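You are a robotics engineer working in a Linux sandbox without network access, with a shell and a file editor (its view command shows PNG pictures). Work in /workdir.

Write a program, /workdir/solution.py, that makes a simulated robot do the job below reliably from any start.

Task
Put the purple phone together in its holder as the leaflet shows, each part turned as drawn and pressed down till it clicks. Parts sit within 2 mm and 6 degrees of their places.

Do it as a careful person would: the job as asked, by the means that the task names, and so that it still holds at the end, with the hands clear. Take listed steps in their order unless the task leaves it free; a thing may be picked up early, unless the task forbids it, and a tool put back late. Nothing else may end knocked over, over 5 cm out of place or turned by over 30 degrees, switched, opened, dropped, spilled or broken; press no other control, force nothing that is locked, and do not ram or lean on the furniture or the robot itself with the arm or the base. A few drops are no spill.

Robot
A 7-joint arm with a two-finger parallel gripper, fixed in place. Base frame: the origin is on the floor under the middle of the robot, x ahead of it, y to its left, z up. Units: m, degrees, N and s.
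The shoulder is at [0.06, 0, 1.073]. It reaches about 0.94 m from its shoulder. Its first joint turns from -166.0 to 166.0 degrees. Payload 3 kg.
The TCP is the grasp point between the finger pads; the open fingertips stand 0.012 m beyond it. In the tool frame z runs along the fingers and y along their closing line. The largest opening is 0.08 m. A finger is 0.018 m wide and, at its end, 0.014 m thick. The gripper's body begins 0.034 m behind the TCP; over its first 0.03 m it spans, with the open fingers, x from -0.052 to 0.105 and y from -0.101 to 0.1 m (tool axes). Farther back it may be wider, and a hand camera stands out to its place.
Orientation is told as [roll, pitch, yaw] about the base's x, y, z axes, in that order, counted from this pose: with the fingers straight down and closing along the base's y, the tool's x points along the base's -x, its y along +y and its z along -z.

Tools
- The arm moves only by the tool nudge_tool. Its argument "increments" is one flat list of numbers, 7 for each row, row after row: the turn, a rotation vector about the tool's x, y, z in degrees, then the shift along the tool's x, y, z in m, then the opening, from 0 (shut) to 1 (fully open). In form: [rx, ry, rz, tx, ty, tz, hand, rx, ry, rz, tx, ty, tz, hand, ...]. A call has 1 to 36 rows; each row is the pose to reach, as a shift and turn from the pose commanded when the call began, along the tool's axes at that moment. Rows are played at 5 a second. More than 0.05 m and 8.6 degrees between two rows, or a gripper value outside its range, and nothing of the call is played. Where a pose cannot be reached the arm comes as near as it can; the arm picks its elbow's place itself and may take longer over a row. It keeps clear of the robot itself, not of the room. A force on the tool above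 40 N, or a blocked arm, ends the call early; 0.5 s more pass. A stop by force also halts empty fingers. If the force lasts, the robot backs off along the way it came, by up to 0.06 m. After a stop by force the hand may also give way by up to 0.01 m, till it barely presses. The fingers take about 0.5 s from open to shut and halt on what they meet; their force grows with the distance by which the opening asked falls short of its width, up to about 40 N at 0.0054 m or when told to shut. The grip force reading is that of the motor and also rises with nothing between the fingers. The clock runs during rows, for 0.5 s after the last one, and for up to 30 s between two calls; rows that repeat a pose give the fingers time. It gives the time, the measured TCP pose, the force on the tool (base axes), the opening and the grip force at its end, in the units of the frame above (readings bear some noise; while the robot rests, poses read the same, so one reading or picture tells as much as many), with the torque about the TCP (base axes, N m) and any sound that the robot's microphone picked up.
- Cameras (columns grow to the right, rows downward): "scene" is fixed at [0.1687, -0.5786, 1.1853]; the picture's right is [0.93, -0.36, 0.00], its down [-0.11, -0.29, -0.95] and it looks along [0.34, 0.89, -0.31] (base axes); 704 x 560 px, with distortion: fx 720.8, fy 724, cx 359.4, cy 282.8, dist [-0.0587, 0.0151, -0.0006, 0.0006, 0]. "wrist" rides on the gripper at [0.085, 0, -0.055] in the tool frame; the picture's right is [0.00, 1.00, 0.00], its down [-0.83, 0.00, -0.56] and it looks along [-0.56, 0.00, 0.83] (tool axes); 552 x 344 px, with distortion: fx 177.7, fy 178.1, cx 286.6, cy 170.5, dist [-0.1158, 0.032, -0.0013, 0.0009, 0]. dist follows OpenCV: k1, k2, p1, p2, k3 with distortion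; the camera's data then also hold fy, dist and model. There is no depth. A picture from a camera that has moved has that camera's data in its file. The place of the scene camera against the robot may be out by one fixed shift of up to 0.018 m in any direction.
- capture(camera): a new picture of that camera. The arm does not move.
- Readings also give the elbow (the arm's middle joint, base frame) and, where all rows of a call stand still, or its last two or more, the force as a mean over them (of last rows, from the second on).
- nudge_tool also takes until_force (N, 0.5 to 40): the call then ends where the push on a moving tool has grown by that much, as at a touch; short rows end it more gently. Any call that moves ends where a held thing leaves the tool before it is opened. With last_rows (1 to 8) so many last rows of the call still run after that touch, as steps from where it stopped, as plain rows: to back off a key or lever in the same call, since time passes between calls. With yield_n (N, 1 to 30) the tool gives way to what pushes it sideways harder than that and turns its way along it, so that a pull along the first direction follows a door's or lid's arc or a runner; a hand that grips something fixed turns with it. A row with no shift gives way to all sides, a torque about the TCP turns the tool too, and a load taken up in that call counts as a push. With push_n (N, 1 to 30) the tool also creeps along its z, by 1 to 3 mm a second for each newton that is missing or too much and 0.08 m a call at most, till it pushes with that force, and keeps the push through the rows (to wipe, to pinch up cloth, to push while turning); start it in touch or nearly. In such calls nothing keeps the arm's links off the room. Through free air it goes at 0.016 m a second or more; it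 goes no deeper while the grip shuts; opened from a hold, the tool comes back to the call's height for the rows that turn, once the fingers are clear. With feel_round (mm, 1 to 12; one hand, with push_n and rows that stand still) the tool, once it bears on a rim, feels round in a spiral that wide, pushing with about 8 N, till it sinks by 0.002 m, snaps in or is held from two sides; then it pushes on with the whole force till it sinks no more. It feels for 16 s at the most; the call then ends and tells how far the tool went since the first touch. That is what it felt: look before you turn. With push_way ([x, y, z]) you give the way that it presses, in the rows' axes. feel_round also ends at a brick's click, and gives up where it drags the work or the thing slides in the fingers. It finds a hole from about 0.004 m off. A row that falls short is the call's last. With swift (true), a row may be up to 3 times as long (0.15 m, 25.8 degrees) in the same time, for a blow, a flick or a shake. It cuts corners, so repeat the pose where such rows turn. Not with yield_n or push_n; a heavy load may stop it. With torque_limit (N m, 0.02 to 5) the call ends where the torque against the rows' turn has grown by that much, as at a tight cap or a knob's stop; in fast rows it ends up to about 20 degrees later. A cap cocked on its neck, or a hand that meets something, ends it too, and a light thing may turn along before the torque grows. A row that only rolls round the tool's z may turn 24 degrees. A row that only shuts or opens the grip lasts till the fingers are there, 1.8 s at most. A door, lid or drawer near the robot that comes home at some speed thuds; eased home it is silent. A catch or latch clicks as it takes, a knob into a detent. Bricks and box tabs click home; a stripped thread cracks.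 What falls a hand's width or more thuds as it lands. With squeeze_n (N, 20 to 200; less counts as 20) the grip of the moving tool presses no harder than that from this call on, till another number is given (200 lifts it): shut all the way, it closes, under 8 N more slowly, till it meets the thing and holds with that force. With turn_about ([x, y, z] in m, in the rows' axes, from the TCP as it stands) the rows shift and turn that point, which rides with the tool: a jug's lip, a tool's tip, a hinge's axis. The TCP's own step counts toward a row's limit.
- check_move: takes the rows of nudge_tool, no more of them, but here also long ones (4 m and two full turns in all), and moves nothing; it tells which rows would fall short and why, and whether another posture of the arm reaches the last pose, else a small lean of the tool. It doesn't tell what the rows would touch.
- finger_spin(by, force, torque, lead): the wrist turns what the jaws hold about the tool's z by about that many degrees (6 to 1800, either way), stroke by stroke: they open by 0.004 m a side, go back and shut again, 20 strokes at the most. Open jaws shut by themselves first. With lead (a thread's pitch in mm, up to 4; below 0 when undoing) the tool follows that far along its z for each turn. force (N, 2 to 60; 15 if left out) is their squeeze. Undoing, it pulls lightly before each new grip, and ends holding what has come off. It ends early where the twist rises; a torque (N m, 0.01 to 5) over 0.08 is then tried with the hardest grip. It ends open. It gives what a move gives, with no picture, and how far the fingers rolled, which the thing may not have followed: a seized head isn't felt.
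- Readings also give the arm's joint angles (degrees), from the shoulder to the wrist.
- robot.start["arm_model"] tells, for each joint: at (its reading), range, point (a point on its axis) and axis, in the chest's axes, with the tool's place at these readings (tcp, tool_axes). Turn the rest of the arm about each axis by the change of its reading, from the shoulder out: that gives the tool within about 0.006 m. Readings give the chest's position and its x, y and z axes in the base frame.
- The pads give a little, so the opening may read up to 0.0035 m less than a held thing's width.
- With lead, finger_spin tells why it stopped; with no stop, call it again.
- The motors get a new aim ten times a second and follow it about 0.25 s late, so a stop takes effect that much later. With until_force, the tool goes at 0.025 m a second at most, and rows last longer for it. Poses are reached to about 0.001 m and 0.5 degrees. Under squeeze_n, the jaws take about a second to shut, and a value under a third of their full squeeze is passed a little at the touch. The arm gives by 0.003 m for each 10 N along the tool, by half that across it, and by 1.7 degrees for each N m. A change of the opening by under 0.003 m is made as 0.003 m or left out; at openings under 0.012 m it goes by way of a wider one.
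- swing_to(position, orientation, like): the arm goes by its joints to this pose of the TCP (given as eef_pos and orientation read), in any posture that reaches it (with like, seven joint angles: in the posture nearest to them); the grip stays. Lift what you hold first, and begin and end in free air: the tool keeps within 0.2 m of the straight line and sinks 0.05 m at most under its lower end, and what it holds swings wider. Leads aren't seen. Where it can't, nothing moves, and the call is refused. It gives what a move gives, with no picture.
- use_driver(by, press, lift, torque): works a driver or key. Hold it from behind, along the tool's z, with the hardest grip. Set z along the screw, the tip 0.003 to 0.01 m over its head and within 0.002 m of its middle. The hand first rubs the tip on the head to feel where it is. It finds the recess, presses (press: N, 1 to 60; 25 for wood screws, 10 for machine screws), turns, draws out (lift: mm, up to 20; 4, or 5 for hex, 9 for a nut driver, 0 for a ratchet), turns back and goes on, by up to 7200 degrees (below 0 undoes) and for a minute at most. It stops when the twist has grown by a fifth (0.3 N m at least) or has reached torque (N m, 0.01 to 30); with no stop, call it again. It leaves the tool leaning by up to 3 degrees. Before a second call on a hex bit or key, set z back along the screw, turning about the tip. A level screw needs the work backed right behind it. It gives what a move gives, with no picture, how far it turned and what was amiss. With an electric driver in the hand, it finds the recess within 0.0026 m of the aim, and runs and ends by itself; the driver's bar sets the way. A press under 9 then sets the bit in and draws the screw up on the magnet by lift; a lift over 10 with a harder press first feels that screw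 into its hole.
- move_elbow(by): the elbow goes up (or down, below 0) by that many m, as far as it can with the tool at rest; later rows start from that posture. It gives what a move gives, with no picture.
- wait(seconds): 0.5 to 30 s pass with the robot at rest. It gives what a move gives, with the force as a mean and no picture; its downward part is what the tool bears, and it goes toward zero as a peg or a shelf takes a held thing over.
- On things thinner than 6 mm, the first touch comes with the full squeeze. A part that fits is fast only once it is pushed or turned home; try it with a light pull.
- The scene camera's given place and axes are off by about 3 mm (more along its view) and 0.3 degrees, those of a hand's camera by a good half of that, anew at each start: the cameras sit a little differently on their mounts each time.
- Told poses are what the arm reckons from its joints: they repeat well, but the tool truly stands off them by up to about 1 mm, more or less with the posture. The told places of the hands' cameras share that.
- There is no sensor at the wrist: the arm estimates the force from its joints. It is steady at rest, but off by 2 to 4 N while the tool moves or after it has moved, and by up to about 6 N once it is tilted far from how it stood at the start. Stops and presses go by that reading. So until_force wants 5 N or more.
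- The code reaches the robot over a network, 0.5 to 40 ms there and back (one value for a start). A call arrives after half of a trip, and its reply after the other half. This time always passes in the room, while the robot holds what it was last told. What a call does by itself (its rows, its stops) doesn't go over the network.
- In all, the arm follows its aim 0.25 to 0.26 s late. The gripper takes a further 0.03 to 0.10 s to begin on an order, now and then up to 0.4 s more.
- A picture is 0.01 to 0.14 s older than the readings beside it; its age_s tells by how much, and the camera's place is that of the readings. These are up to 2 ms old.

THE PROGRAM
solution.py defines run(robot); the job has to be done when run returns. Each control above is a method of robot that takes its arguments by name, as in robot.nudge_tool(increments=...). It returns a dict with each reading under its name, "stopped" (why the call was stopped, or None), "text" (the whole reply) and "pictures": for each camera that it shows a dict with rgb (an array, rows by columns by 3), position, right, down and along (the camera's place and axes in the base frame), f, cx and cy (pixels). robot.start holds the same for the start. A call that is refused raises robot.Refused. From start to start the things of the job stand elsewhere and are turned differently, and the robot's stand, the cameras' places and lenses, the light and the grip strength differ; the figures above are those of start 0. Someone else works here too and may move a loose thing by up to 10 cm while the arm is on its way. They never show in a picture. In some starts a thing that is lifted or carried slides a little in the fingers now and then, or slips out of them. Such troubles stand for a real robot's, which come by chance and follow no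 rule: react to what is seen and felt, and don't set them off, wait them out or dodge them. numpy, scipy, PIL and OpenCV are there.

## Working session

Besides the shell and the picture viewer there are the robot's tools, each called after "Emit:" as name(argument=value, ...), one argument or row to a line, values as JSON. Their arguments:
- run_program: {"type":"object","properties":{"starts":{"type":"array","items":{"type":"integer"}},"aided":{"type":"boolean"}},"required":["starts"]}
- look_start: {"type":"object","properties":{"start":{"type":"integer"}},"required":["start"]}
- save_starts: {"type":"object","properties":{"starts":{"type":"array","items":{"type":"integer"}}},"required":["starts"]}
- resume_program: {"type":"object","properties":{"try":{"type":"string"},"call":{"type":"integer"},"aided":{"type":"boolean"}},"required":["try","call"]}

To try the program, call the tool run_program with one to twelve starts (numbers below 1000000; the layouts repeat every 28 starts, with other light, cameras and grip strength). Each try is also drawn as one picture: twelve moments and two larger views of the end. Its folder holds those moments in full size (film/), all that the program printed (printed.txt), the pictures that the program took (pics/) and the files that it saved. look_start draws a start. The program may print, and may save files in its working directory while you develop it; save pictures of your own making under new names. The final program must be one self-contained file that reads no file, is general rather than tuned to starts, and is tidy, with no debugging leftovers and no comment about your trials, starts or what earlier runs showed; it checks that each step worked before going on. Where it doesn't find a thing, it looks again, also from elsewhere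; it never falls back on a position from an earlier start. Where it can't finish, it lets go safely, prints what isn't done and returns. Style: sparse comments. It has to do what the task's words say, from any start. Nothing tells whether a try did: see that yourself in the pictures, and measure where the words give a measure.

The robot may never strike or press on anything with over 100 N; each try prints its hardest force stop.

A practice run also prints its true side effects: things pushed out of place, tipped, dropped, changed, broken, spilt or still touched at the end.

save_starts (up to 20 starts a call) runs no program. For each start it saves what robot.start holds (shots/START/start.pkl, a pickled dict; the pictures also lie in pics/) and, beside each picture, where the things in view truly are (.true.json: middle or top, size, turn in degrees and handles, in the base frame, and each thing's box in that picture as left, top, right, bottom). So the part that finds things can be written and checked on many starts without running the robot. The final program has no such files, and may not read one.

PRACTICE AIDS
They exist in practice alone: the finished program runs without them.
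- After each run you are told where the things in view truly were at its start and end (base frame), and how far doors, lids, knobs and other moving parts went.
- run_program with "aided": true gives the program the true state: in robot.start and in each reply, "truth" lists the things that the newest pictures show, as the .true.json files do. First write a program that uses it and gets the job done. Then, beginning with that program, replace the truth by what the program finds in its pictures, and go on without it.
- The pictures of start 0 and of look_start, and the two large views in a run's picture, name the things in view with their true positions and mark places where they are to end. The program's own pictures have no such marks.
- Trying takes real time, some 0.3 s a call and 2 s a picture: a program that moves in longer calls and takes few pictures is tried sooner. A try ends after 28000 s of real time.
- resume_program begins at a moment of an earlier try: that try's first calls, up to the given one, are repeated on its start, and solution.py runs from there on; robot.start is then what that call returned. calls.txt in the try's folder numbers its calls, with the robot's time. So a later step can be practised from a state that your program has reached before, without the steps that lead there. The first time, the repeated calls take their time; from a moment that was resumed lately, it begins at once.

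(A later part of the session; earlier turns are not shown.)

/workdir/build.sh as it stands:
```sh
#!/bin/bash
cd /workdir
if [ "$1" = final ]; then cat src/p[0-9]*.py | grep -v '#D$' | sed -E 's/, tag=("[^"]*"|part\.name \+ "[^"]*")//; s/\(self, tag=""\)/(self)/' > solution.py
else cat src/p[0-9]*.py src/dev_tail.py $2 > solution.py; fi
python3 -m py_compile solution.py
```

```bash
cd /workdir; sed -n 300,545p src/p6_job.py; cat src/dev_tail.py; cat summ.py; cat x18.py
```

```text
                continue
            sink = width / 2 * abs((inv(tool) @ pose)[1, 2])
            wanted = min(part.body[6] - (-2 if part.tumbled else part.grip[2]), 15 - 2 * sink)
            bite, safe_bite = (min(relief.clearance(points) - sink, wanted) for points in (soles, wide_soles))
            score = min(bite, 3) + 0.3 * np.clip(safe_bite, 0, 3) - cost - 0.1 * sink
            score += daring * self.arm.dice.random()
            if score > best_score and bite > (1.7 if part.is_card else 0.6):
                best_score = score
                best = Grip(tool @ frame(z=bite + sink), width, bite + 2 * sink, bite < wanted, cost == 0)
        return best

    def drag_ways(self, part, pose, relief):
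        """Straight ways to drag the part with the shut fingers: shifts, each with a hand's pose that gets that far."""
        square = self.mats[part.mat] if apart(pose, self.phone) > 120 else self.phone
        turn = wrap(yaw_of(square) - yaw_of(pose), 90) * part.is_card
        top = levelled(pose @ frame(*part.body[:2], part.body[6]))
        sunk = np.minimum((points := apply(pose, part.footprint))[:, 2] - relief.under(points), 0)
        fingers = [top @ frame(yaw=heading) @ hand_at(x, y, 0, 0)
                   for y, x, heading in product((0, -11, 11), (0, -7, 7), (180, 90, 270, 0))]
        fingers = [tool for tool in fingers if abs(winding(tool)) < 110 and stretch(tool) < FULL_REACH]
        for bearing in np.radians(yaw_of(square) + np.arange(0, 360, 45)):
            way, usable = [], fingers
            for distance in range(0, 230, 2):
                shift = frame(distance * np.cos(bearing), distance * np.sin(bearing)) @ top @ frame(
                    yaw=turn * min(distance / 10, 1)) @ inv(top)
                points = apply(shift @ pose, part.footprint)
                usable = [tool for tool in usable if relief.clearance(apply(shift @ tool, sole_points(2, 2))) > -0.1]
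                if not usable or (points[:, 2] - relief.under(points) < sunk - 1).any():
                    break
                way.append((shift, usable[0]))
                if relief.under((shift @ top)[:3, 3]) < relief.under(top[:3, 3]) - 1:
                    break
            yield way

    def make_room(self, part, pose, relief):
        """Drags a part that can't be gripped where it lies away from what is in the way, or a card over an edge."""
        plans, ways = [], list(self.drag_ways(part, pose, relief))
        for way in ways:
            for index, (shift, _) in enumerate(way):
                moved = shift @ pose
                if not part.is_card:
                    moved = at_height(levelled(moved), relief.under(apply(moved, part.footprint)).max())
                if index > 1 and self.free_grip(part, moved, relief):
                    plans.append(way[:index + (3 if part.is_card else 6)])
                    break
        plans = plans or [way[:min(len(way) - 3, 14)] for way in ways if len(way) > 8]
        if not plans:
            raise Trouble(f"there is no room for the fingers beside the {part.name}")
        way = min(plans, key=lambda plan: len(plan) + 10 * self.arm.dice.random())
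        tool = way[-1][1]
        self.travel(tool, 0)
        self.arm.move(frame(z=3 + part.size * np.sin(np.radians(tilt_of(pose)))) @ tool, pace=5, until_force=8)
        self.arm.feel_down(lowest_tip(tool) - 3)
        stops = [shift @ self.arm.aim for shift, _ in way]
        self.arm.move(stops[min(5, len(way) - 1)], stops[-1], pace=5, touching=True, push_n=5)
        self.rise()
        log("  slid", xyz(inv(pose) @ way[-1][0] @ pose), "to", xyz(inv(self.phone) @ way[-1][0] @ pose), truth(self, part, way[-1][0] @ pose))  #D

    def pick(self, part, pose, grip):
        """Grips the part and lifts it; returns its pose in the tool's frame."""
        arm = self.arm
        above = grip.tool @ frame(z=-grip.depth - 1.5) if grip.depth else grip.tool
        self.travel(grip.tool @ frame(z=-20) if grip.depth else above, round(grip.width) + 5)
        gently = 11 <= grip.width < 30 and not grip.grounded
        if gently:
            arm.trim_fingers(grip.width + 5.27)
        if grip.depth:
            arm.move(above, pace=3, until_force=8)
        arm.settle(above, 0.4)
        if grip.depth:
            gently &= not arm.feel_down(lowest_tip(grip.tool) + (-2 if grip.grounded else 0.4))
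            log("  felt", lowest_tip(arm.pose) - lowest_tip(grip.tool), gently)  #D
            if lowest_tip(arm.pose) - lowest_tip(grip.tool) > max(2.5, grip.depth / 2):
                raise Trouble(f"the fingers do not get down beside the {part.name}")
        # A thin part is easily kicked over, so the jaws first stop just short of it.
        if gently:
            arm.stroke(arm.width - 5)
        w1 = arm.width  #D
        arm.set_fingers(0)
        log("  gripped", grip.width, arm.width, w1, truth(self, part, pose))  #D
        if not -2.6 - 0.004 * tilt_of(pose) * grip.width < arm.width - grip.width < 1.5:
            raise Trouble(f"the {part.name} is not held by its sides")
        held = inv(arm.pose) @ levelled(pose)
        held[1, 3] = (inv(grip.tool) @ pose)[1, 3]
        self.rise(CARRY + part.size * np.sin(np.radians(tilt_of(pose))))
        return held

    def route(self, part, held):
        """Stops that keep a small part over clear ground: between the posts, then along the front of the holder."""
        if part.size > 30:
            return []
        mat, (x, y, turn), stops = self.mats[part.mat], part.rest, []
        round_front = part.seat[0] < 40 and not part.is_card
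        if apart(self.arm.aim @ held, self.post(part)) < 10 and (x > -60 or round_front):
            lane = min(y + 26, 21)
            way_out = next((row for row in (21, -30) if row <= lane + 1 and (
                not round_front or (inv(self.phone) @ mat @ frame(-120, row))[1, 3] < -65)), -82)
            column = min(x - 15, -54)
            stops = [mat @ frame(*place, 0, turn) for place in (
                (x - 15, lane), (column, lane), (column, way_out), (-125 if round_front else -100, way_out))]
        if round_front and apart(self.arm.aim @ held, self.seat(part)) > 90:
            stops.append(self.phone @ frame(part.seat[0], -80))
        return [stop @ inv(held) for stop in stops]

    def carry(self, *stops):
        height = max(CARRY, lowest_tip(self.arm.aim) - self.phone[2, 3])
        self.arm.move(*[frame(z=self.phone[2, 3] + height - lowest_tip(stop)) @ stop for stop in stops], pace=24)

    def place(self, part, held):
        tool = self.raised(self.seat(part) @ frame(z=1.4) @ inv(held), part.floor)
        self.carry(*self.route(part, held), tool)
        log("  held", self.arm.width, truth(self, part, self.arm.pose @ held))  #D
        self.arm.settle(tool, 0.22, part.size)
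        log("  release", self.arm.width, xyz(inv(self.seat(part)) @ self.arm.pose @ held))  #D
        self.let_go()
        log("  placed", truth(self, part, self.seat(part)))  #D

    def put_down(self, part, held, post):
        tools = [post @ frame(z=0.5, yaw=turn) @ inv(held) for turn in sorted(range(-90, 91, 10), key=abs)]
        tool = within_reach(min(tools, key=lambda tool: max(abs(winding(tool)), 135)))
        self.carry(tool)
        self.arm.move(tool, pace=4, touching=True, until_force=10)
        self.let_go()
        self.perch = post
        log("  put back", truth(self, part, post))  #D

    def turn_over(self, part):
        """Tips the hand on its side just above a clear spot, so that the part rolls over as it is let go."""
        spot = self.mats["small"] @ frame(0, 20) if part.is_card else self.phone @ frame(55, -105, TABLE)
        upright, tipped, low = (spot @ hand_at(0, 0, z, 160, pitch) for z, pitch in ((70, 0), (90, 85), (56, 85)))
        self.carry(upright)
        self.arm.move(upright, tipped)
        try:
            self.arm.move(low, pace=5, touching=True, until_force=10)
            self.arm.set_fingers(self.arm.width + 12)
        finally:
            self.arm.move(tipped, upright, pace=15)
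        log("  turned over", truth(self, part, self.phone))  #D

    def let_go(self):
        self.arm.set_fingers(max(12.5, self.arm.width + 5))
        self.rise()

    def press(self, part):
        """Presses with the shut fingers, in growing steps, till the part clicks; tells whether it is home."""
        arm = self.arm
        spot = self.phone @ hand_at(*part.press, part.grip[3])
        self.travel(spot, 0)
        arm.set_fingers(0)
        arm.move(frame(z=3.5) @ spot, pace=10, rest=3)
        slack, force, depth, proud = arm.push, 0.0, -1.8, 3.5
        trace = []  #D
        while not arm.clicked and not arm.stopped and depth < 20:
            depth += 0.8 + 0.1 * max(force, 0)
            arm.play([frame(*-0.2 * max(depth, 0) * outward(spot), -depth) @ spot] * 3, touching=True)
            force, proud = arm.push - slack, lowest_tip(arm.pose) - lowest_tip(spot)
            trace.append("%.1f/%.0f" % (proud, force))  #D
            if force > (FIRMEST_PRESS if proud < 2.4 and part is not STEPS[0] else 10):
                break
        log("  press", arm.clicked, " ".join(trace))  #D
        self.rise()
        return self.check_chassis(proud) if part is STEPS[0] else arm.clicked

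    def check_chassis(self, proud):
        """The chassis has no catch: it is home when it lies flat on the pad, and then it tells the phone's place."""
        views = [self.look_from(self.phone @ camera_over(x, y, CRUISE, heading)) for x, y, heading in PHONE_VIEWS]
        pose, score = refine(views, CHASSIS_MARKS, self.phone, [2, 2, 1, 0, 0, 1])
        offset = untwist(inv(self.phone) @ pose)
        log("phone", offset, score, proud)  #D
        if score < 0.3 or proud > 1 or np.abs(offset).max() > 1.8:
            return False
        self.phone = at_height(pose, self.phone[2, 3])
        return True

    def put_in(self, part, held):
        self.place(part, held)
        return self.arm.clicked or self.press(part)

    def advance(self, part, attempt, spots, before):
        """Brings the part a step nearer to its place from wherever it lies; tells whether it is home."""
        perch, self.perch = self.perch, None
        lying, pose = part, None if perch is None else self.find_on_post(part, perch)
        if pose is None:
            lying, pose = self.hunt(part, spots, before)
        elif stretch(tool := self.usual_grip(part, pose)) <= FULL_REACH:
            return self.put_in(part, self.pick(part, pose, Grip(tool, part.width)))
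        relief = self.relief()
        grip = self.free_grip(lying, pose, relief, 0.7 * min(max(attempt - 1, 0), 3))
        seated = not lying.tumbled and apart(pose, self.seat(part)) < 1.2 and tilt_of(pose) < 8
        if seated and (attempt % 3 == 1 or grip is None):
            return self.press(part)
        if grip is None:
            self.make_room(lying, pose, relief)
            return False
        log("  free grip", untwist(inv(pose) @ grip.tool @ TIP @ twist([0, 0, 0, 0, 180, 0])), grip.width, grip.depth, grip.grounded, "U" if grip.usual else "")  #D
        held = self.pick(lying, pose, grip)
        if grip.usual:
            return self.put_in(part, held)
        if lying.tumbled:
            self.turn_over(part)
        else:
            self.put_down(part, held, self.post(STEPS[0] if part.mat == "large" else part))
        return False

    def install(self, part):
        log(part.name)  #D
        post, problem = self.post(part), "it would not go home"
        spots = [self.phone @ frame(np.sign((inv(self.phone) @ post)[0, 3]) * 20, -20, POST_TOP),
                 frame(*post[:3, 3], yaw_of(self.phone))]
        before = self.overviews(spots)
        self.perch, self.arm.last_shut, self.arm.clicked = post, post, False
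        for attempt in range(ATTEMPTS):
            try:
                if self.advance(part, attempt, spots, before):
                    return
            except Trouble as trouble:
                log("  TROUBLE", trouble, truth(self, part, self.phone))  #D
                problem = trouble
                self.let_go()
                if self.arm.clicked:
                    return
        raise Trouble(problem)

    def run(self):
        try:
            self.find_holder()
            self.touch_pad()
            self.calibrate()
            for name in MATS:
                self.find_mat(name)
            for part in STEPS:
                self.install(part)
                self.left.remove(part)
        except (Trouble, self.robot.Refused) as trouble:
            print(f"Stopped: {trouble}. Not fitted: {', '.join(part.name for part in self.left)}.")
        self.let_go()
        self.arm.move(frame(z=150) @ within_reach(self.arm.aim), touching=True)


def run(robot):
    Job(robot).run()


import pickle, time, sys
np.set_printoptions(precision=2, suppress=True, linewidth=200)
LOG = open('log.txt', 'w'); T0 = time.time(); TRUTH = {}; INJECT = {}
def log(*a): print(f"{time.time()-T0:4.0f}", *[round(float(x), 2) if isinstance(x, (float, np.floating)) else x for x in a], flush=True, file=LOG)
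def xyz(T): return np.r_[T[:3, 3], yaw_of(T)]
def keep(job, picture):
    tag = job.left[0].name + " " + sys._getframe(2).f_code.co_qualname.replace("Job.", "").split(".")[0] if job.left else "end"
    with open("pics.pkl", "ab") as f: pickle.dump(dict(tag=tag, pic=picture, tool=job.arm.pose, width=job.arm.width, mount=job.mount, phone=job.phone, mats=dict(job.mats), truth=TRUTH.get("now"), t=time.time()-T0), f)
def truth(job, part, pose):
    t = [t for t in TRUTH.get("now") or [] if t["name"].endswith(part.name)]
    return "T<%.1f %.1f %.1f y%.0f t%d>" % (*apply(inv(levelled(pose)), np.array(t[0]["centre"]) * 1000), wrap(t[0]["yaw"] - yaw_of(pose)), t[0]["tilt"]) if t else "T<>"
class Spy:
    def __init__(s, r): s.r = r; s.start = r.start; s.Refused = r.Refused
    def __getattr__(s, k):
        def call(**kw):
            share = INJECT.pop("drop", None) if k == "nudge_tool" else None
            if share is not None:
                rows = np.reshape(kw["increments"], (-1, 7)); n = int(share * (len(rows) - 1))
                rows[n:, 6] = min((INJECT["width"] + 4) / 80, 1); kw["increments"] = [float(x) for x in rows[:n + 3].ravel()]
            o = getattr(s.r, k)(**kw)
            if share is not None: o = dict(o, stopped="INJECTED: the held thing left the tool")
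            t = o.get("truth"); TRUTH["now"] = t["things"] if isinstance(t, dict) and "things" in t else t
            return o
        return call
_run = run
def run(robot):
    try: _run(Spy(robot))
    except Exception:
        import traceback; log("  CRASH", traceback.format_exc()[-900:]); print("CRASH"); raise SystemExit(1)
import sys,re,glob,numpy as np
def blocks(path):
    out=[]
    for l in open(path):
        m=re.match(r'\s*\d+ ([a-z][a-z ]+)$',l.rstrip())
        if m: out.append([m[1],[]])
        elif out: out[-1][1].append(l.rstrip()[5:].strip())
    return out
def T(l):
    m=re.search(r'T<(.*)>',l); return m[1] if m else ''
def short(lines):
    s=[]
    for l in lines:
        w=l.split()[0]
        if l.startswith('TROUBLE'):
            why=next((v for k,v in (('INJ','inj'),('left the tool','SLIP'),('no room','noroom'),('not found','notfound'),('its sides','notheld'),('force','FORCE'),('get down','nodown'),('reach','reach')) if k in l),l[8:30])
            s.append(why+('@'+re.sub(r'\.\d','',T(l)) if why in('inj','SLIP','notheld','FORCE') else ''))
        elif w=='fitted':
            t=T(l).split(); s.append(('F' if 'True' in l else 'f')+('?' if not t else '+' if np.hypot(float(t[0]),float(t[1]))<2.5 else '-')+('!' if t and ('True' in l)!=(int(t[4][1:])>60) else ''))
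        elif w=='free': s.append('g'+l.split(']')[1].split()[1][:3]+('U' if l.endswith('U') else ''))
        elif w=='put': s.append('back('+re.sub(r'\.\d','',T(l))+')')
        elif w=='press': s.append('CLICK' if 'True' in l else 'noclick')
        elif w in('GIVEUP','CRASH'): s.append(w)
        elif w=='turned': s.append('turn@'+re.sub(r'\.\d','',T(l)))
        elif w=='slid': s.append('slid@'+re.sub(r'\.\d','',T(l)))
    return ' '.join(s)
if __name__=='__main__':
    for d in sorted(glob.glob(f'runs/{sys.argv[1]}*')):
        print('==',d)
        for name,lines in blocks(d+'/log.txt'):
            if len(sys.argv)>2:
                if sys.argv[2] in name: print('\n'.join(l[:200] for l in lines if not re.match('settle|small|large|release',l))[:int(sys.argv[3]) if len(sys.argv)>3 else 2500])
            elif short(lines) not in('CLICK','noclick' if name=='chassis' else ''): print(name[:8],short(lines)[:230])

_carry=Job.carry; DROPPED=set(); RNG=[]; FLIP=0.25
_place=Job.place
def place(self,part,held):
    if not RNG: RNG.append(np.random.default_rng(int(self.mats["small"][0,3]*1000)))
    if part.name not in DROPPED and not part.is_card:
        DROPPED.add(part.name)
        if part.size<30 and RNG[0].random()<FLIP: self.turn_over(part); raise Trouble("INJECTED flip")
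        INJECT.update(drop=RNG[0].uniform(0,.9),width=self.arm.width)
    _place(self,part,held)
Job.place=place
_install=Job.install
def install(self,part):
    try: _install(self,part)
    except Trouble as e:
        log("  GIVEUP",e)
        if part.name in("chassis","logic board"): raise
Job.install=install
ATTEMPTS=7
SEARCH_GRID=[]
```

```bash
cd /workdir; cp -r src src_v4; ./build.sh dev; awk 'length>120' src/p*.py | grep -v '#D$' | wc -l; df -h . | tail -1; du -sh runs
```

```text
0
/dev/vda        252G   12G   71G  14% /
9.3G	runs
```

Emit:
run_program(
  starts=[39,41,56,57,58,59,60,61,62,63,64,65],
  aided=true,
)

```text
start 39: the program ran to its end; ended at 1076 s after 856 calls; force stops 0; side effects: none; picture: runs/048_start39/film.png
truly, at the start (base frame, m): phone chassis middle [0.468, 0.56, 0.755], turned -89.0 degrees; logic board middle [0.562, 0.562, 0.753], turned -89.0 degrees; port board middle [0.605, 0.217, 0.753], turned -89.0 degrees; selfie camera middle [0.606, 0.163, 0.753], turned -89.0 degrees; ear speaker middle [0.607, 0.109, 0.753], turned -89.0 degrees; headphone module middle [0.609, 0.055, 0.753], turned -89.0 degrees; speaker block middle [0.555, 0.216, 0.754], turned -89.0 degrees; coin motor middle [0.556, 0.162, 0.753], turned -89.0 degrees; wide camera middle [0.557, 0.108, 0.753], turned -89.0 degrees; zoom camera middle [0.559, 0.054, 0.753], turned -89.0 degrees; square shield middle [0.503, 0.215, 0.752], turned -89.0 degrees; long shield middle [0.504, 0.161, 0.752], turned -89.0 degrees; micro sim middle [0.506, 0.107, 0.751], turned -89.0 degrees; memory card middle [0.507, 0.053, 0.751], turned -89.0 degrees; link board middle [0.451, 0.213, 0.752], turned -89.0 degrees; pouch battery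 middle [0.667, 0.192, 0.753], turned -89.0 degrees
truly, at the end (base frame, m): phone chassis middle [0.625, 0.36, 0.758], turned -90.0 degrees; back shell middle [0.625, 0.36, 0.761], turned -91.0 degrees; camera bezel middle [0.614, 0.403, 0.764], turned -90.0 degrees; large parts rest middle [0.56, 0.562, 0.748], turned -89.0 degrees; phone leaflet middle [0.881, 0.287, 0.873], turned -97.0 degrees; small parts rest middle [0.561, 0.135, 0.748], turned -89.0 degrees; port cover middle [0.685, 0.75, 0.754], turned 0.0 degrees; power bank top middle [0.6, 0.778, 0.756], turned -90.0 degrees; plus plate middle [0.515, 0.778, 0.752], turned -90.0 degrees

start 41: the program ran to its end; ended at 1923 s after 1385 calls; force stops 1, the hardest at 40 N; side effects: none; picture: runs/048_start41/film.png
truly, at the start (base frame, m): phone chassis middle [0.519, 0.583, 0.755], turned -96.0 degrees; logic board middle [0.612, 0.574, 0.753], turned -96.0 degrees; port board middle [0.669, 0.198, 0.753], turned -91.0 degrees; selfie camera middle [0.668, 0.144, 0.753], turned -91.0 degrees; ear speaker middle [0.667, 0.09, 0.753], turned -91.0 degrees; headphone module middle [0.666, 0.036, 0.753], turned -91.0 degrees; speaker block middle [0.619, 0.199, 0.754], turned -91.0 degrees; coin motor middle [0.618, 0.145, 0.753], turned -91.0 degrees; wide camera middle [0.617, 0.091, 0.753], turned -91.0 degrees; zoom camera middle [0.616, 0.037, 0.753], turned -91.0 degrees; square shield middle [0.567, 0.2, 0.752], turned -91.0 degrees; long shield middle [0.566, 0.146, 0.752], turned -91.0 degrees; micro sim middle [0.565, 0.092, 0.751], turned -91.0 degrees; memory card middle [0.564, 0.038, 0.751], turned -91.0 degrees; link board middle [0.515, 0.201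, 0.752], turned -91.0 degrees; pouch battery middle [0.73, 0.17, 0.753], turned -91.0 degrees
truly, at the end (base frame, m): phone chassis middle [0.675, 0.36, 0.758], turned -90.0 degrees; logic board middle [0.675, 0.364, 0.758], turned -90.0 degrees; port board middle [0.66, 0.303, 0.758], turned -90.0 degrees; selfie camera middle [0.659, 0.422, 0.758], turned -89.0 degrees; ear speaker middle [0.675, 0.422, 0.758], turned -89.0 degrees; headphone module middle [0.691, 0.422, 0.758], turned -89.0 degrees; speaker block middle [0.683, 0.302, 0.759], turned -90.0 degrees; coin motor middle [0.699, 0.303, 0.758], turned -94.0 degrees; wide camera middle [0.656, 0.403, 0.76], turned -89.0 degrees; zoom camera middle [0.672, 0.403, 0.76], turned -90.0 degrees; square shield middle [0.692, 0.403, 0.759], turned -89.0 degrees; long shield middle [0.654, 0.375, 0.759], turned -90.0 degrees; micro sim middle [0.654, 0.349, 0.76], turned -90.0 degrees; memory card middle [0.654, 0.33, 0.76], turned -90.0 degrees; link board middle [0.516, 0.2, 0.758], turned -79.0 degrees; pouch battery middle [0.731, 0.171, 0.753], turned -91.0 degrees
Stopped: the link board is not held by its sides. Not fitted: link board, pouch battery, antenna cover, charging coil, back shell, camera bezel.

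start 56: the program ran to its end; ended at 1039 s after 824 calls; force stops 0; side effects: none; picture: runs/048_start56/film.png
truly, at the start (base frame, m): phone chassis middle [0.483, 0.607, 0.755], turned -93.0 degrees; logic board middle [0.577, 0.601, 0.753], turned -93.0 degrees; port board middle [0.617, 0.217, 0.753], turned -85.0 degrees; selfie camera middle [0.622, 0.163, 0.753], turned -85.0 degrees; ear speaker middle [0.626, 0.109, 0.753], turned -85.0 degrees; headphone module middle [0.63, 0.055, 0.753], turned -85.0 degrees; speaker block middle [0.567, 0.212, 0.754], turned -85.0 degrees; coin motor middle [0.572, 0.159, 0.753], turned -85.0 degrees; wide camera middle [0.576, 0.105, 0.753], turned -85.0 degrees; zoom camera middle [0.581, 0.051, 0.753], turned -85.0 degrees; square shield middle [0.515, 0.208, 0.752], turned -85.0 degrees; long shield middle [0.52, 0.154, 0.752], turned -85.0 degrees; micro sim middle [0.524, 0.101, 0.751], turned -85.0 degrees; memory card middle [0.529, 0.047, 0.751], turned -85.0 degrees; link board middle [0.464, 0.204, 0.752], turned -85.0 degrees; pouch battery middle [0.681, 0.195, 0.753], turned -85.0 degrees
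truly, at the end (base frame, m): phone chassis middle [0.625, 0.36, 0.758], turned -90.0 degrees; back shell middle [0.625, 0.36, 0.761], turned -90.0 degrees; camera bezel middle [0.615, 0.403, 0.764], turned -90.0 degrees; large parts rest middle [0.575, 0.601, 0.748], turned -93.0 degrees; phone leaflet middle [0.893, 0.279, 0.873], turned -98.0 degrees; small parts rest middle [0.578, 0.132, 0.748], turned -85.0 degrees; port cover middle [0.685, 0.75, 0.754], turned 0.0 degrees; power bank top middle [0.6, 0.778, 0.756], turned -90.0 degrees; plus plate middle [0.515, 0.778, 0.752], turned -90.0 degrees

start 57: the program ran to its end; ended at 1008 s after 795 calls; force stops 1, the hardest at 40 N; side effects: none; picture: runs/048_start57/film.png
truly, at the start (base frame, m): phone chassis middle [0.473, 0.526, 0.755], turned -95.0 degrees; logic board middle [0.567, 0.517, 0.753], turned -95.0 degrees; port board middle [0.652, 0.13, 0.753], turned -86.0 degrees; selfie camera middle [0.656, 0.076, 0.753], turned -86.0 degrees; ear speaker middle [0.66, 0.022, 0.753], turned -86.0 degrees; headphone module middle [0.665, -0.032, 0.753], turned -86.0 degrees; speaker block middle [0.602, 0.126, 0.754], turned -86.0 degrees; coin motor middle [0.606, 0.072, 0.753], turned -86.0 degrees; wide camera middle [0.611, 0.018, 0.753], turned -86.0 degrees; zoom camera middle [0.615, -0.036, 0.753], turned -86.0 degrees; square shield middle [0.55, 0.122, 0.752], turned -86.0 degrees; long shield middle [0.555, 0.068, 0.752], turned -86.0 degrees; micro sim middle [0.559, 0.014, 0.751], turned -86.0 degrees; memory card middle [0.563, -0.04, 0.751], turned -86.0 degrees; link board middle [0.498, 0.118, 0.752], turned -86.0 degrees; pouch battery middle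 [0.716, 0.108, 0.753], turned -86.0 degrees
truly, at the end (base frame, m): phone chassis middle [0.625, 0.31, 0.758], turned -90.0 degrees; back shell middle [0.625, 0.31, 0.761], turned -90.0 degrees; camera bezel middle [0.614, 0.353, 0.764], turned -90.0 degrees; large parts rest middle [0.565, 0.517, 0.748], turned -95.0 degrees; phone leaflet middle [0.902, 0.229, 0.873], turned -94.0 degrees; small parts rest middle [0.612, 0.045, 0.748], turned -86.0 degrees; port cover middle [0.685, 0.7, 0.754], turned 0.0 degrees; power bank top middle [0.6, 0.728, 0.756], turned -90.0 degrees; plus plate middle [0.515, 0.728, 0.752], turned -90.0 degrees

start 58: the program ran to its end; ended at 1334 s after 1030 calls; force stops 1, the hardest at 40 N; side effects: none; picture: runs/048_start58/film.png
truly, at the start (base frame, m): phone chassis middle [0.064, 0.657, 0.755], turned -36.0 degrees; logic board middle [0.12, 0.733, 0.753], turned -36.0 degrees; port board middle [0.42, 0.491, 0.753], turned -40.0 degrees; selfie camera middle [0.461, 0.456, 0.753], turned -40.0 degrees; ear speaker middle [0.503, 0.422, 0.753], turned -40.0 degrees; headphone module middle [0.545, 0.387, 0.753], turned -40.0 degrees; speaker block middle [0.388, 0.452, 0.754], turned -40.0 degrees; coin motor middle [0.43, 0.418, 0.753], turned -40.0 degrees; wide camera middle [0.471, 0.383, 0.753], turned -40.0 degrees; zoom camera middle [0.513, 0.349, 0.753], turned -40.0 degrees; square shield middle [0.355, 0.412, 0.752], turned -40.0 degrees; long shield middle [0.396, 0.377, 0.752], turned -40.0 degrees; micro sim middle [0.438, 0.343, 0.751], turned -40.0 degrees; memory card middle [0.48, 0.309, 0.751], turned -40.0 degrees; link board middle [0.322, 0.372, 0.752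], turned -40.0 degrees; pouch battery middle [0.48, 0.521, 0.753], turned -40.0 degrees
truly, at the end (base frame, m): phone chassis middle [0.293, 0.59, 0.758], turned -45.0 degrees; back shell middle [0.293, 0.59, 0.761], turned -45.0 degrees; camera bezel middle [0.255, 0.613, 0.764], turned -45.0 degrees; large parts rest middle [0.119, 0.731, 0.748], turned -36.0 degrees; phone leaflet middle [0.446, 0.847, 0.873], turned -53.0 degrees; small parts rest middle [0.453, 0.404, 0.748], turned -40.0 degrees; port cover middle [0.06, 0.909, 0.754], turned 45.0 degrees; power bank top middle [-0.02, 0.868, 0.756], turned -45.0 degrees; plus plate middle [-0.08, 0.808, 0.752], turned -45.0 degrees

start 59: the program ran to its end; ended at 998 s after 796 calls; force stops 1, the hardest at 40 N; side effects: none; picture: runs/048_start59/film.png
truly, at the start (base frame, m): phone chassis middle [0.499, 0.538, 0.755], turned -88.0 degrees; logic board middle [0.593, 0.541, 0.753], turned -88.0 degrees; port board middle [0.621, 0.145, 0.753], turned -97.0 degrees; selfie camera middle [0.615, 0.092, 0.753], turned -97.0 degrees; ear speaker middle [0.609, 0.038, 0.753], turned -97.0 degrees; headphone module middle [0.603, -0.016, 0.753], turned -97.0 degrees; speaker block middle [0.572, 0.151, 0.754], turned -97.0 degrees; coin motor middle [0.565, 0.097, 0.753], turned -97.0 degrees; wide camera middle [0.559, 0.044, 0.753], turned -97.0 degrees; zoom camera middle [0.553, -0.01, 0.753], turned -97.0 degrees; square shield middle [0.52, 0.157, 0.752], turned -97.0 degrees; long shield middle [0.514, 0.103, 0.752], turned -97.0 degrees; micro sim middle [0.508, 0.05, 0.751], turned -97.0 degrees; memory card middle [0.502, -0.004, 0.751], turned -97.0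 degrees; link board middle [0.468, 0.163, 0.752], turned -97.0 degrees; pouch battery middle [0.68, 0.112, 0.753], turned -97.0 degrees
truly, at the end (base frame, m): phone chassis middle [0.625, 0.309, 0.758], turned -90.0 degrees; back shell middle [0.625, 0.309, 0.761], turned -90.0 degrees; camera bezel middle [0.614, 0.353, 0.764], turned -90.0 degrees; large parts rest middle [0.591, 0.541, 0.748], turned -88.0 degrees; phone leaflet middle [0.909, 0.242, 0.873], turned -105.0 degrees; small parts rest middle [0.566, 0.071, 0.748], turned -96.0 degrees; port cover middle [0.685, 0.7, 0.754], turned 0.0 degrees; power bank top middle [0.6, 0.728, 0.756], turned -90.0 degrees; plus plate middle [0.515, 0.728, 0.752], turned -90.0 degrees

start 60: the program ran to its end; ended at 1214 s after 964 calls; force stops 0; side effects: none; picture: runs/048_start60/film.png
truly, at the start (base frame, m): phone chassis middle [-0.002, 0.665, 0.755], turned -37.0 degrees; logic board middle [0.054, 0.74, 0.753], turned -37.0 degrees; port board middle [0.342, 0.496, 0.753], turned -57.0 degrees; selfie camera middle [0.371, 0.451, 0.753], turned -57.0 degrees; ear speaker middle [0.4, 0.406, 0.753], turned -57.0 degrees; headphone module middle [0.43, 0.36, 0.753], turned -57.0 degrees; speaker block middle [0.3, 0.469, 0.754], turned -57.0 degrees; coin motor middle [0.329, 0.424, 0.753], turned -57.0 degrees; wide camera middle [0.358, 0.378, 0.753], turned -57.0 degrees; zoom camera middle [0.388, 0.333, 0.753], turned -57.0 degrees; square shield middle [0.256, 0.441, 0.752], turned -57.0 degrees; long shield middle [0.285, 0.395, 0.752], turned -57.0 degrees; micro sim middle [0.315, 0.35, 0.751], turned -57.0 degrees; memory card middle [0.344, 0.305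, 0.751], turned -57.0 degrees; link board middle [0.212, 0.412, 0.752], turned -57.0 degrees; pouch battery middle [0.408, 0.507, 0.753], turned -57.0 degrees
truly, at the end (base frame, m): phone chassis middle [0.223, 0.59, 0.758], turned -45.0 degrees; back shell middle [0.223, 0.59, 0.761], turned -46.0 degrees; camera bezel middle [0.185, 0.613, 0.764], turned -45.0 degrees; large parts rest middle [0.053, 0.739, 0.748], turned -37.0 degrees; phone leaflet middle [0.385, 0.833, 0.873], turned -37.0 degrees; small parts rest middle [0.346, 0.402, 0.748], turned -57.0 degrees; port cover middle [-0.011, 0.909, 0.754], turned 45.0 degrees; power bank top middle [-0.091, 0.868, 0.756], turned -45.0 degrees; plus plate middle [-0.151, 0.808, 0.752], turned -45.0 degrees

start 61: the program ran to its end; ended at 1137 s after 921 calls; force stops 2, the hardest at 40 N; side effects: none; picture: runs/048_start61/film.png
truly, at the start (base frame, m): phone chassis middle [0.05, 0.674, 0.755], turned -32.0 degrees; logic board middle [0.099, 0.754, 0.753], turned -32.0 degrees; port board middle [0.353, 0.502, 0.753], turned -45.0 degrees; selfie camera middle [0.39, 0.463, 0.753], turned -45.0 degrees; ear speaker middle [0.428, 0.425, 0.753], turned -45.0 degrees; headphone module middle [0.466, 0.386, 0.753], turned -45.0 degrees; speaker block middle [0.317, 0.467, 0.754], turned -45.0 degrees; coin motor middle [0.355, 0.428, 0.753], turned -45.0 degrees; wide camera middle [0.393, 0.39, 0.753], turned -45.0 degrees; zoom camera middle [0.431, 0.351, 0.753], turned -45.0 degrees; square shield middle [0.28, 0.43, 0.752], turned -45.0 degrees; long shield middle [0.318, 0.392, 0.752], turned -45.0 degrees; micro sim middle [0.356, 0.353, 0.751], turned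 -45.0 degrees; memory card middle [0.394, 0.315, 0.751], turned -45.0 degrees; link board middle [0.243, 0.394, 0.752], turned -45.0 degrees; pouch battery middle [0.416, 0.526, 0.753], turned -45.0 degrees
truly, at the end (base frame, m): phone chassis middle [0.258, 0.626, 0.758], turned -45.0 degrees; back shell middle [0.258, 0.626, 0.761], turned -45.0 degrees; camera bezel middle [0.219, 0.648, 0.764], turned -44.0 degrees; large parts rest middle [0.098, 0.752, 0.748], turned -32.0 degrees; phone leaflet middle [0.369, 0.908, 0.873], turned -43.0 degrees; small parts rest middle [0.377, 0.412, 0.748], turned -45.0 degrees; port cover middle [0.025, 0.944, 0.754], turned 45.0 degrees; power bank top middle [-0.055, 0.904, 0.756], turned -45.0 degrees; plus plate middle [-0.115, 0.844, 0.752], turned -45.0 degrees

start 62: the program ran to its end; ended at 1094 s after 882 calls; force stops 0; side effects: none; picture: runs/048_start62/film.png
truly, at the start (base frame, m): phone chassis middle [0.021, 0.676, 0.755], turned -45.0 degrees; logic board middle [0.087, 0.742, 0.753], turned -45.0 degrees; port board middle [0.379, 0.506, 0.753], turned -45.0 degrees; selfie camera middle [0.417, 0.468, 0.753], turned -45.0 degrees; ear speaker middle [0.456, 0.43, 0.753], turned -45.0 degrees; headphone module middle [0.494, 0.392, 0.753], turned -45.0 degrees; speaker block middle [0.344, 0.471, 0.754], turned -45.0 degrees; coin motor middle [0.382, 0.433, 0.753], turned -45.0 degrees; wide camera middle [0.42, 0.395, 0.753], turned -45.0 degrees; zoom camera middle [0.459, 0.357, 0.753], turned -45.0 degrees; square shield middle [0.307, 0.434, 0.752], turned -45.0 degrees; long shield middle [0.345, 0.396, 0.752], turned -45.0 degrees; micro sim middle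 [0.384, 0.358, 0.751], turned -45.0 degrees; memory card middle [0.422, 0.32, 0.751], turned -45.0 degrees; link board middle [0.27, 0.397, 0.752], turned -45.0 degrees; pouch battery middle [0.442, 0.531, 0.753], turned -45.0 degrees
truly, at the end (base frame, m): phone chassis middle [0.258, 0.626, 0.758], turned -45.0 degrees; back shell middle [0.258, 0.626, 0.761], turned -45.0 degrees; camera bezel middle [0.22, 0.648, 0.764], turned -43.0 degrees; large parts rest middle [0.085, 0.741, 0.748], turned -45.0 degrees; phone leaflet middle [0.438, 0.823, 0.873], turned -46.0 degrees; small parts rest middle [0.404, 0.417, 0.748], turned -45.0 degrees; port cover middle [0.025, 0.944, 0.754], turned 45.0 degrees; power bank top middle [-0.055, 0.904, 0.756], turned -45.0 degrees; plus plate middle [-0.115, 0.844, 0.752], turned -45.0 degrees

start 63: the program ran to its end; ended at 1083 s after 878 calls; force stops 1, the hardest at 40 N; side effects: none; picture: runs/048_start63/film.png
truly, at the start (base frame, m): phone chassis middle [0.062, 0.706, 0.755], turned -50.0 degrees; logic board middle [0.134, 0.766, 0.753], turned -50.0 degrees; port board middle [0.439, 0.504, 0.753], turned -47.0 degrees; selfie camera middle [0.476, 0.464, 0.753], turned -47.0 degrees; ear speaker middle [0.513, 0.424, 0.753], turned -47.0 degrees; headphone module middle [0.549, 0.385, 0.753], turned -47.0 degrees; speaker block middle [0.403, 0.47, 0.754], turned -47.0 degrees; coin motor middle [0.439, 0.43, 0.753], turned -47.0 degrees; wide camera middle [0.476, 0.39, 0.753], turned -47.0 degrees; zoom camera middle [0.513, 0.351, 0.753], turned -47.0 degrees; square shield middle [0.365, 0.434, 0.752], turned -47.0 degrees; long shield middle [0.401, 0.395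, 0.752], turned -47.0 degrees; micro sim middle [0.438, 0.355, 0.751], turned -47.0 degrees; memory card middle [0.475, 0.315, 0.751], turned -47.0 degrees; link board middle [0.326, 0.399, 0.752], turned -47.0 degrees; pouch battery middle [0.503, 0.526, 0.753], turned -47.0 degrees
truly, at the end (base frame, m): phone chassis middle [0.329, 0.626, 0.758], turned -45.0 degrees; back shell middle [0.329, 0.626, 0.761], turned -45.0 degrees; camera bezel middle [0.29, 0.648, 0.764], turned -45.0 degrees; large parts rest middle [0.133, 0.764, 0.748], turned -50.0 degrees; phone leaflet middle [0.564, 0.807, 0.873], turned -39.0 degrees; small parts rest middle [0.461, 0.413, 0.748], turned -47.0 degrees; port cover middle [0.095, 0.944, 0.754], turned 45.0 degrees; power bank top middle [0.016, 0.904, 0.756], turned -45.0 degrees; plus plate middle [-0.045, 0.844, 0.752], turned -45.0 degrees

start 64: the program ran to its end; ended at 1045 s after 830 calls; force stops 0; side effects: none; picture: runs/048_start64/film.png
truly, at the start (base frame, m): phone chassis middle [0.004, 0.651, 0.755], turned -36.0 degrees; logic board middle [0.058, 0.728, 0.753], turned -36.0 degrees; port board middle [0.352, 0.505, 0.753], turned -54.0 degrees; selfie camera middle [0.384, 0.461, 0.753], turned -54.0 degrees; ear speaker middle [0.416, 0.418, 0.753], turned -54.0 degrees; headphone module middle [0.448, 0.374, 0.753], turned -54.0 degrees; speaker block middle [0.312, 0.475, 0.754], turned -54.0 degrees; coin motor middle [0.344, 0.431, 0.753], turned -54.0 degrees; wide camera middle [0.376, 0.388, 0.753], turned -54.0 degrees; zoom camera middle [0.408, 0.345, 0.753], turned -54.0 degrees; square shield middle [0.27, 0.444, 0.752], turned -54.0 degrees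; long shield middle [0.302, 0.4, 0.752], turned -54.0 degrees; micro sim middle [0.334, 0.357, 0.751], turned -54.0 degrees; memory card middle [0.366, 0.314, 0.751], turned -54.0 degrees; link board middle [0.228, 0.413, 0.752], turned -54.0 degrees; pouch battery middle [0.418, 0.52, 0.753], turned -54.0 degrees
truly, at the end (base frame, m): phone chassis middle [0.223, 0.59, 0.758], turned -45.0 degrees; back shell middle [0.223, 0.59, 0.761], turned -45.0 degrees; camera bezel middle [0.185, 0.613, 0.764], turned -45.0 degrees; large parts rest middle [0.057, 0.726, 0.748], turned -36.0 degrees; phone leaflet middle [0.342, 0.824, 0.873], turned -45.0 degrees; small parts rest middle [0.363, 0.412, 0.748], turned -54.0 degrees; port cover middle [-0.011, 0.909, 0.754], turned 45.0 degrees; power bank top middle [-0.091, 0.868, 0.756], turned -45.0 degrees; plus plate middle [-0.151, 0.808, 0.752], turned -45.0 degrees

start 65: the program ran to its end; ended at 1389 s after 985 calls; force stops 3, the hardest at 40 N; side effects: none; picture: runs/048_start65/film.png
truly, at the start (base frame, m): phone chassis middle [0.009, 0.674, 0.755], turned -46.0 degrees; logic board middle [0.077, 0.739, 0.753], turned -46.0 degrees; port board middle [0.374, 0.49, 0.753], turned -50.0 degrees; selfie camera middle [0.409, 0.449, 0.753], turned -50.0 degrees; ear speaker middle [0.444, 0.408, 0.753], turned -50.0 degrees; headphone module middle [0.479, 0.367, 0.753], turned -50.0 degrees; speaker block middle [0.336, 0.458, 0.754], turned -50.0 degrees; coin motor middle [0.371, 0.416, 0.753], turned -50.0 degrees; wide camera middle [0.406, 0.375, 0.753], turned -50.0 degrees; zoom camera middle [0.441, 0.334, 0.753], turned -50.0 degrees; square shield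 middle [0.297, 0.424, 0.752], turned -50.0 degrees; long shield middle [0.332, 0.383, 0.752], turned -50.0 degrees; micro sim middle [0.367, 0.342, 0.751], turned -50.0 degrees; memory card middle [0.402, 0.301, 0.751], turned -50.0 degrees; link board middle [0.257, 0.39, 0.752], turned -50.0 degrees; pouch battery middle [0.439, 0.51, 0.753], turned -50.0 degrees
truly, at the end (base frame, m): phone chassis middle [0.258, 0.626, 0.758], turned -45.0 degrees; logic board middle [0.255, 0.629, 0.758], turned -45.0 degrees; port board middle [0.289, 0.575, 0.758], turned -46.0 degrees; selfie camera middle [0.203, 0.658, 0.758], turned -44.0 degrees; ear speaker middle [0.215, 0.669, 0.758], turned -45.0 degrees; headphone module middle [0.226, 0.681, 0.758], turned -45.0 degrees; speaker block middle [0.305, 0.591, 0.759], turned -46.0 degrees; coin motor middle [0.316, 0.602, 0.758], turned -48.0 degrees; wide camera middle [0.214, 0.643, 0.76], turned -45.0 degrees; zoom camera middle [0.226, 0.654, 0.76], turned -45.0 degrees; square shield middle [0.24, 0.668, 0.759], turned -46.0 degrees; long shield middle [0.233, 0.622, 0.759], turned -45.0 degrees; micro sim middle [0.252, 0.603, 0.76], turned -44.0 degrees; memory card middle [0.265, 0.59, 0.76], turned -45.0 degrees; pouch battery middle [0.439, 0.511, 0.753], turned -51.0 degrees; charging coil middle [0.507, 0.428, 0.752], turned -50.0 degrees
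Stopped: the link board is not held by its sides. Not fitted: link board, pouch battery, antenna cover, charging coil, back shell, camera bezel.
```

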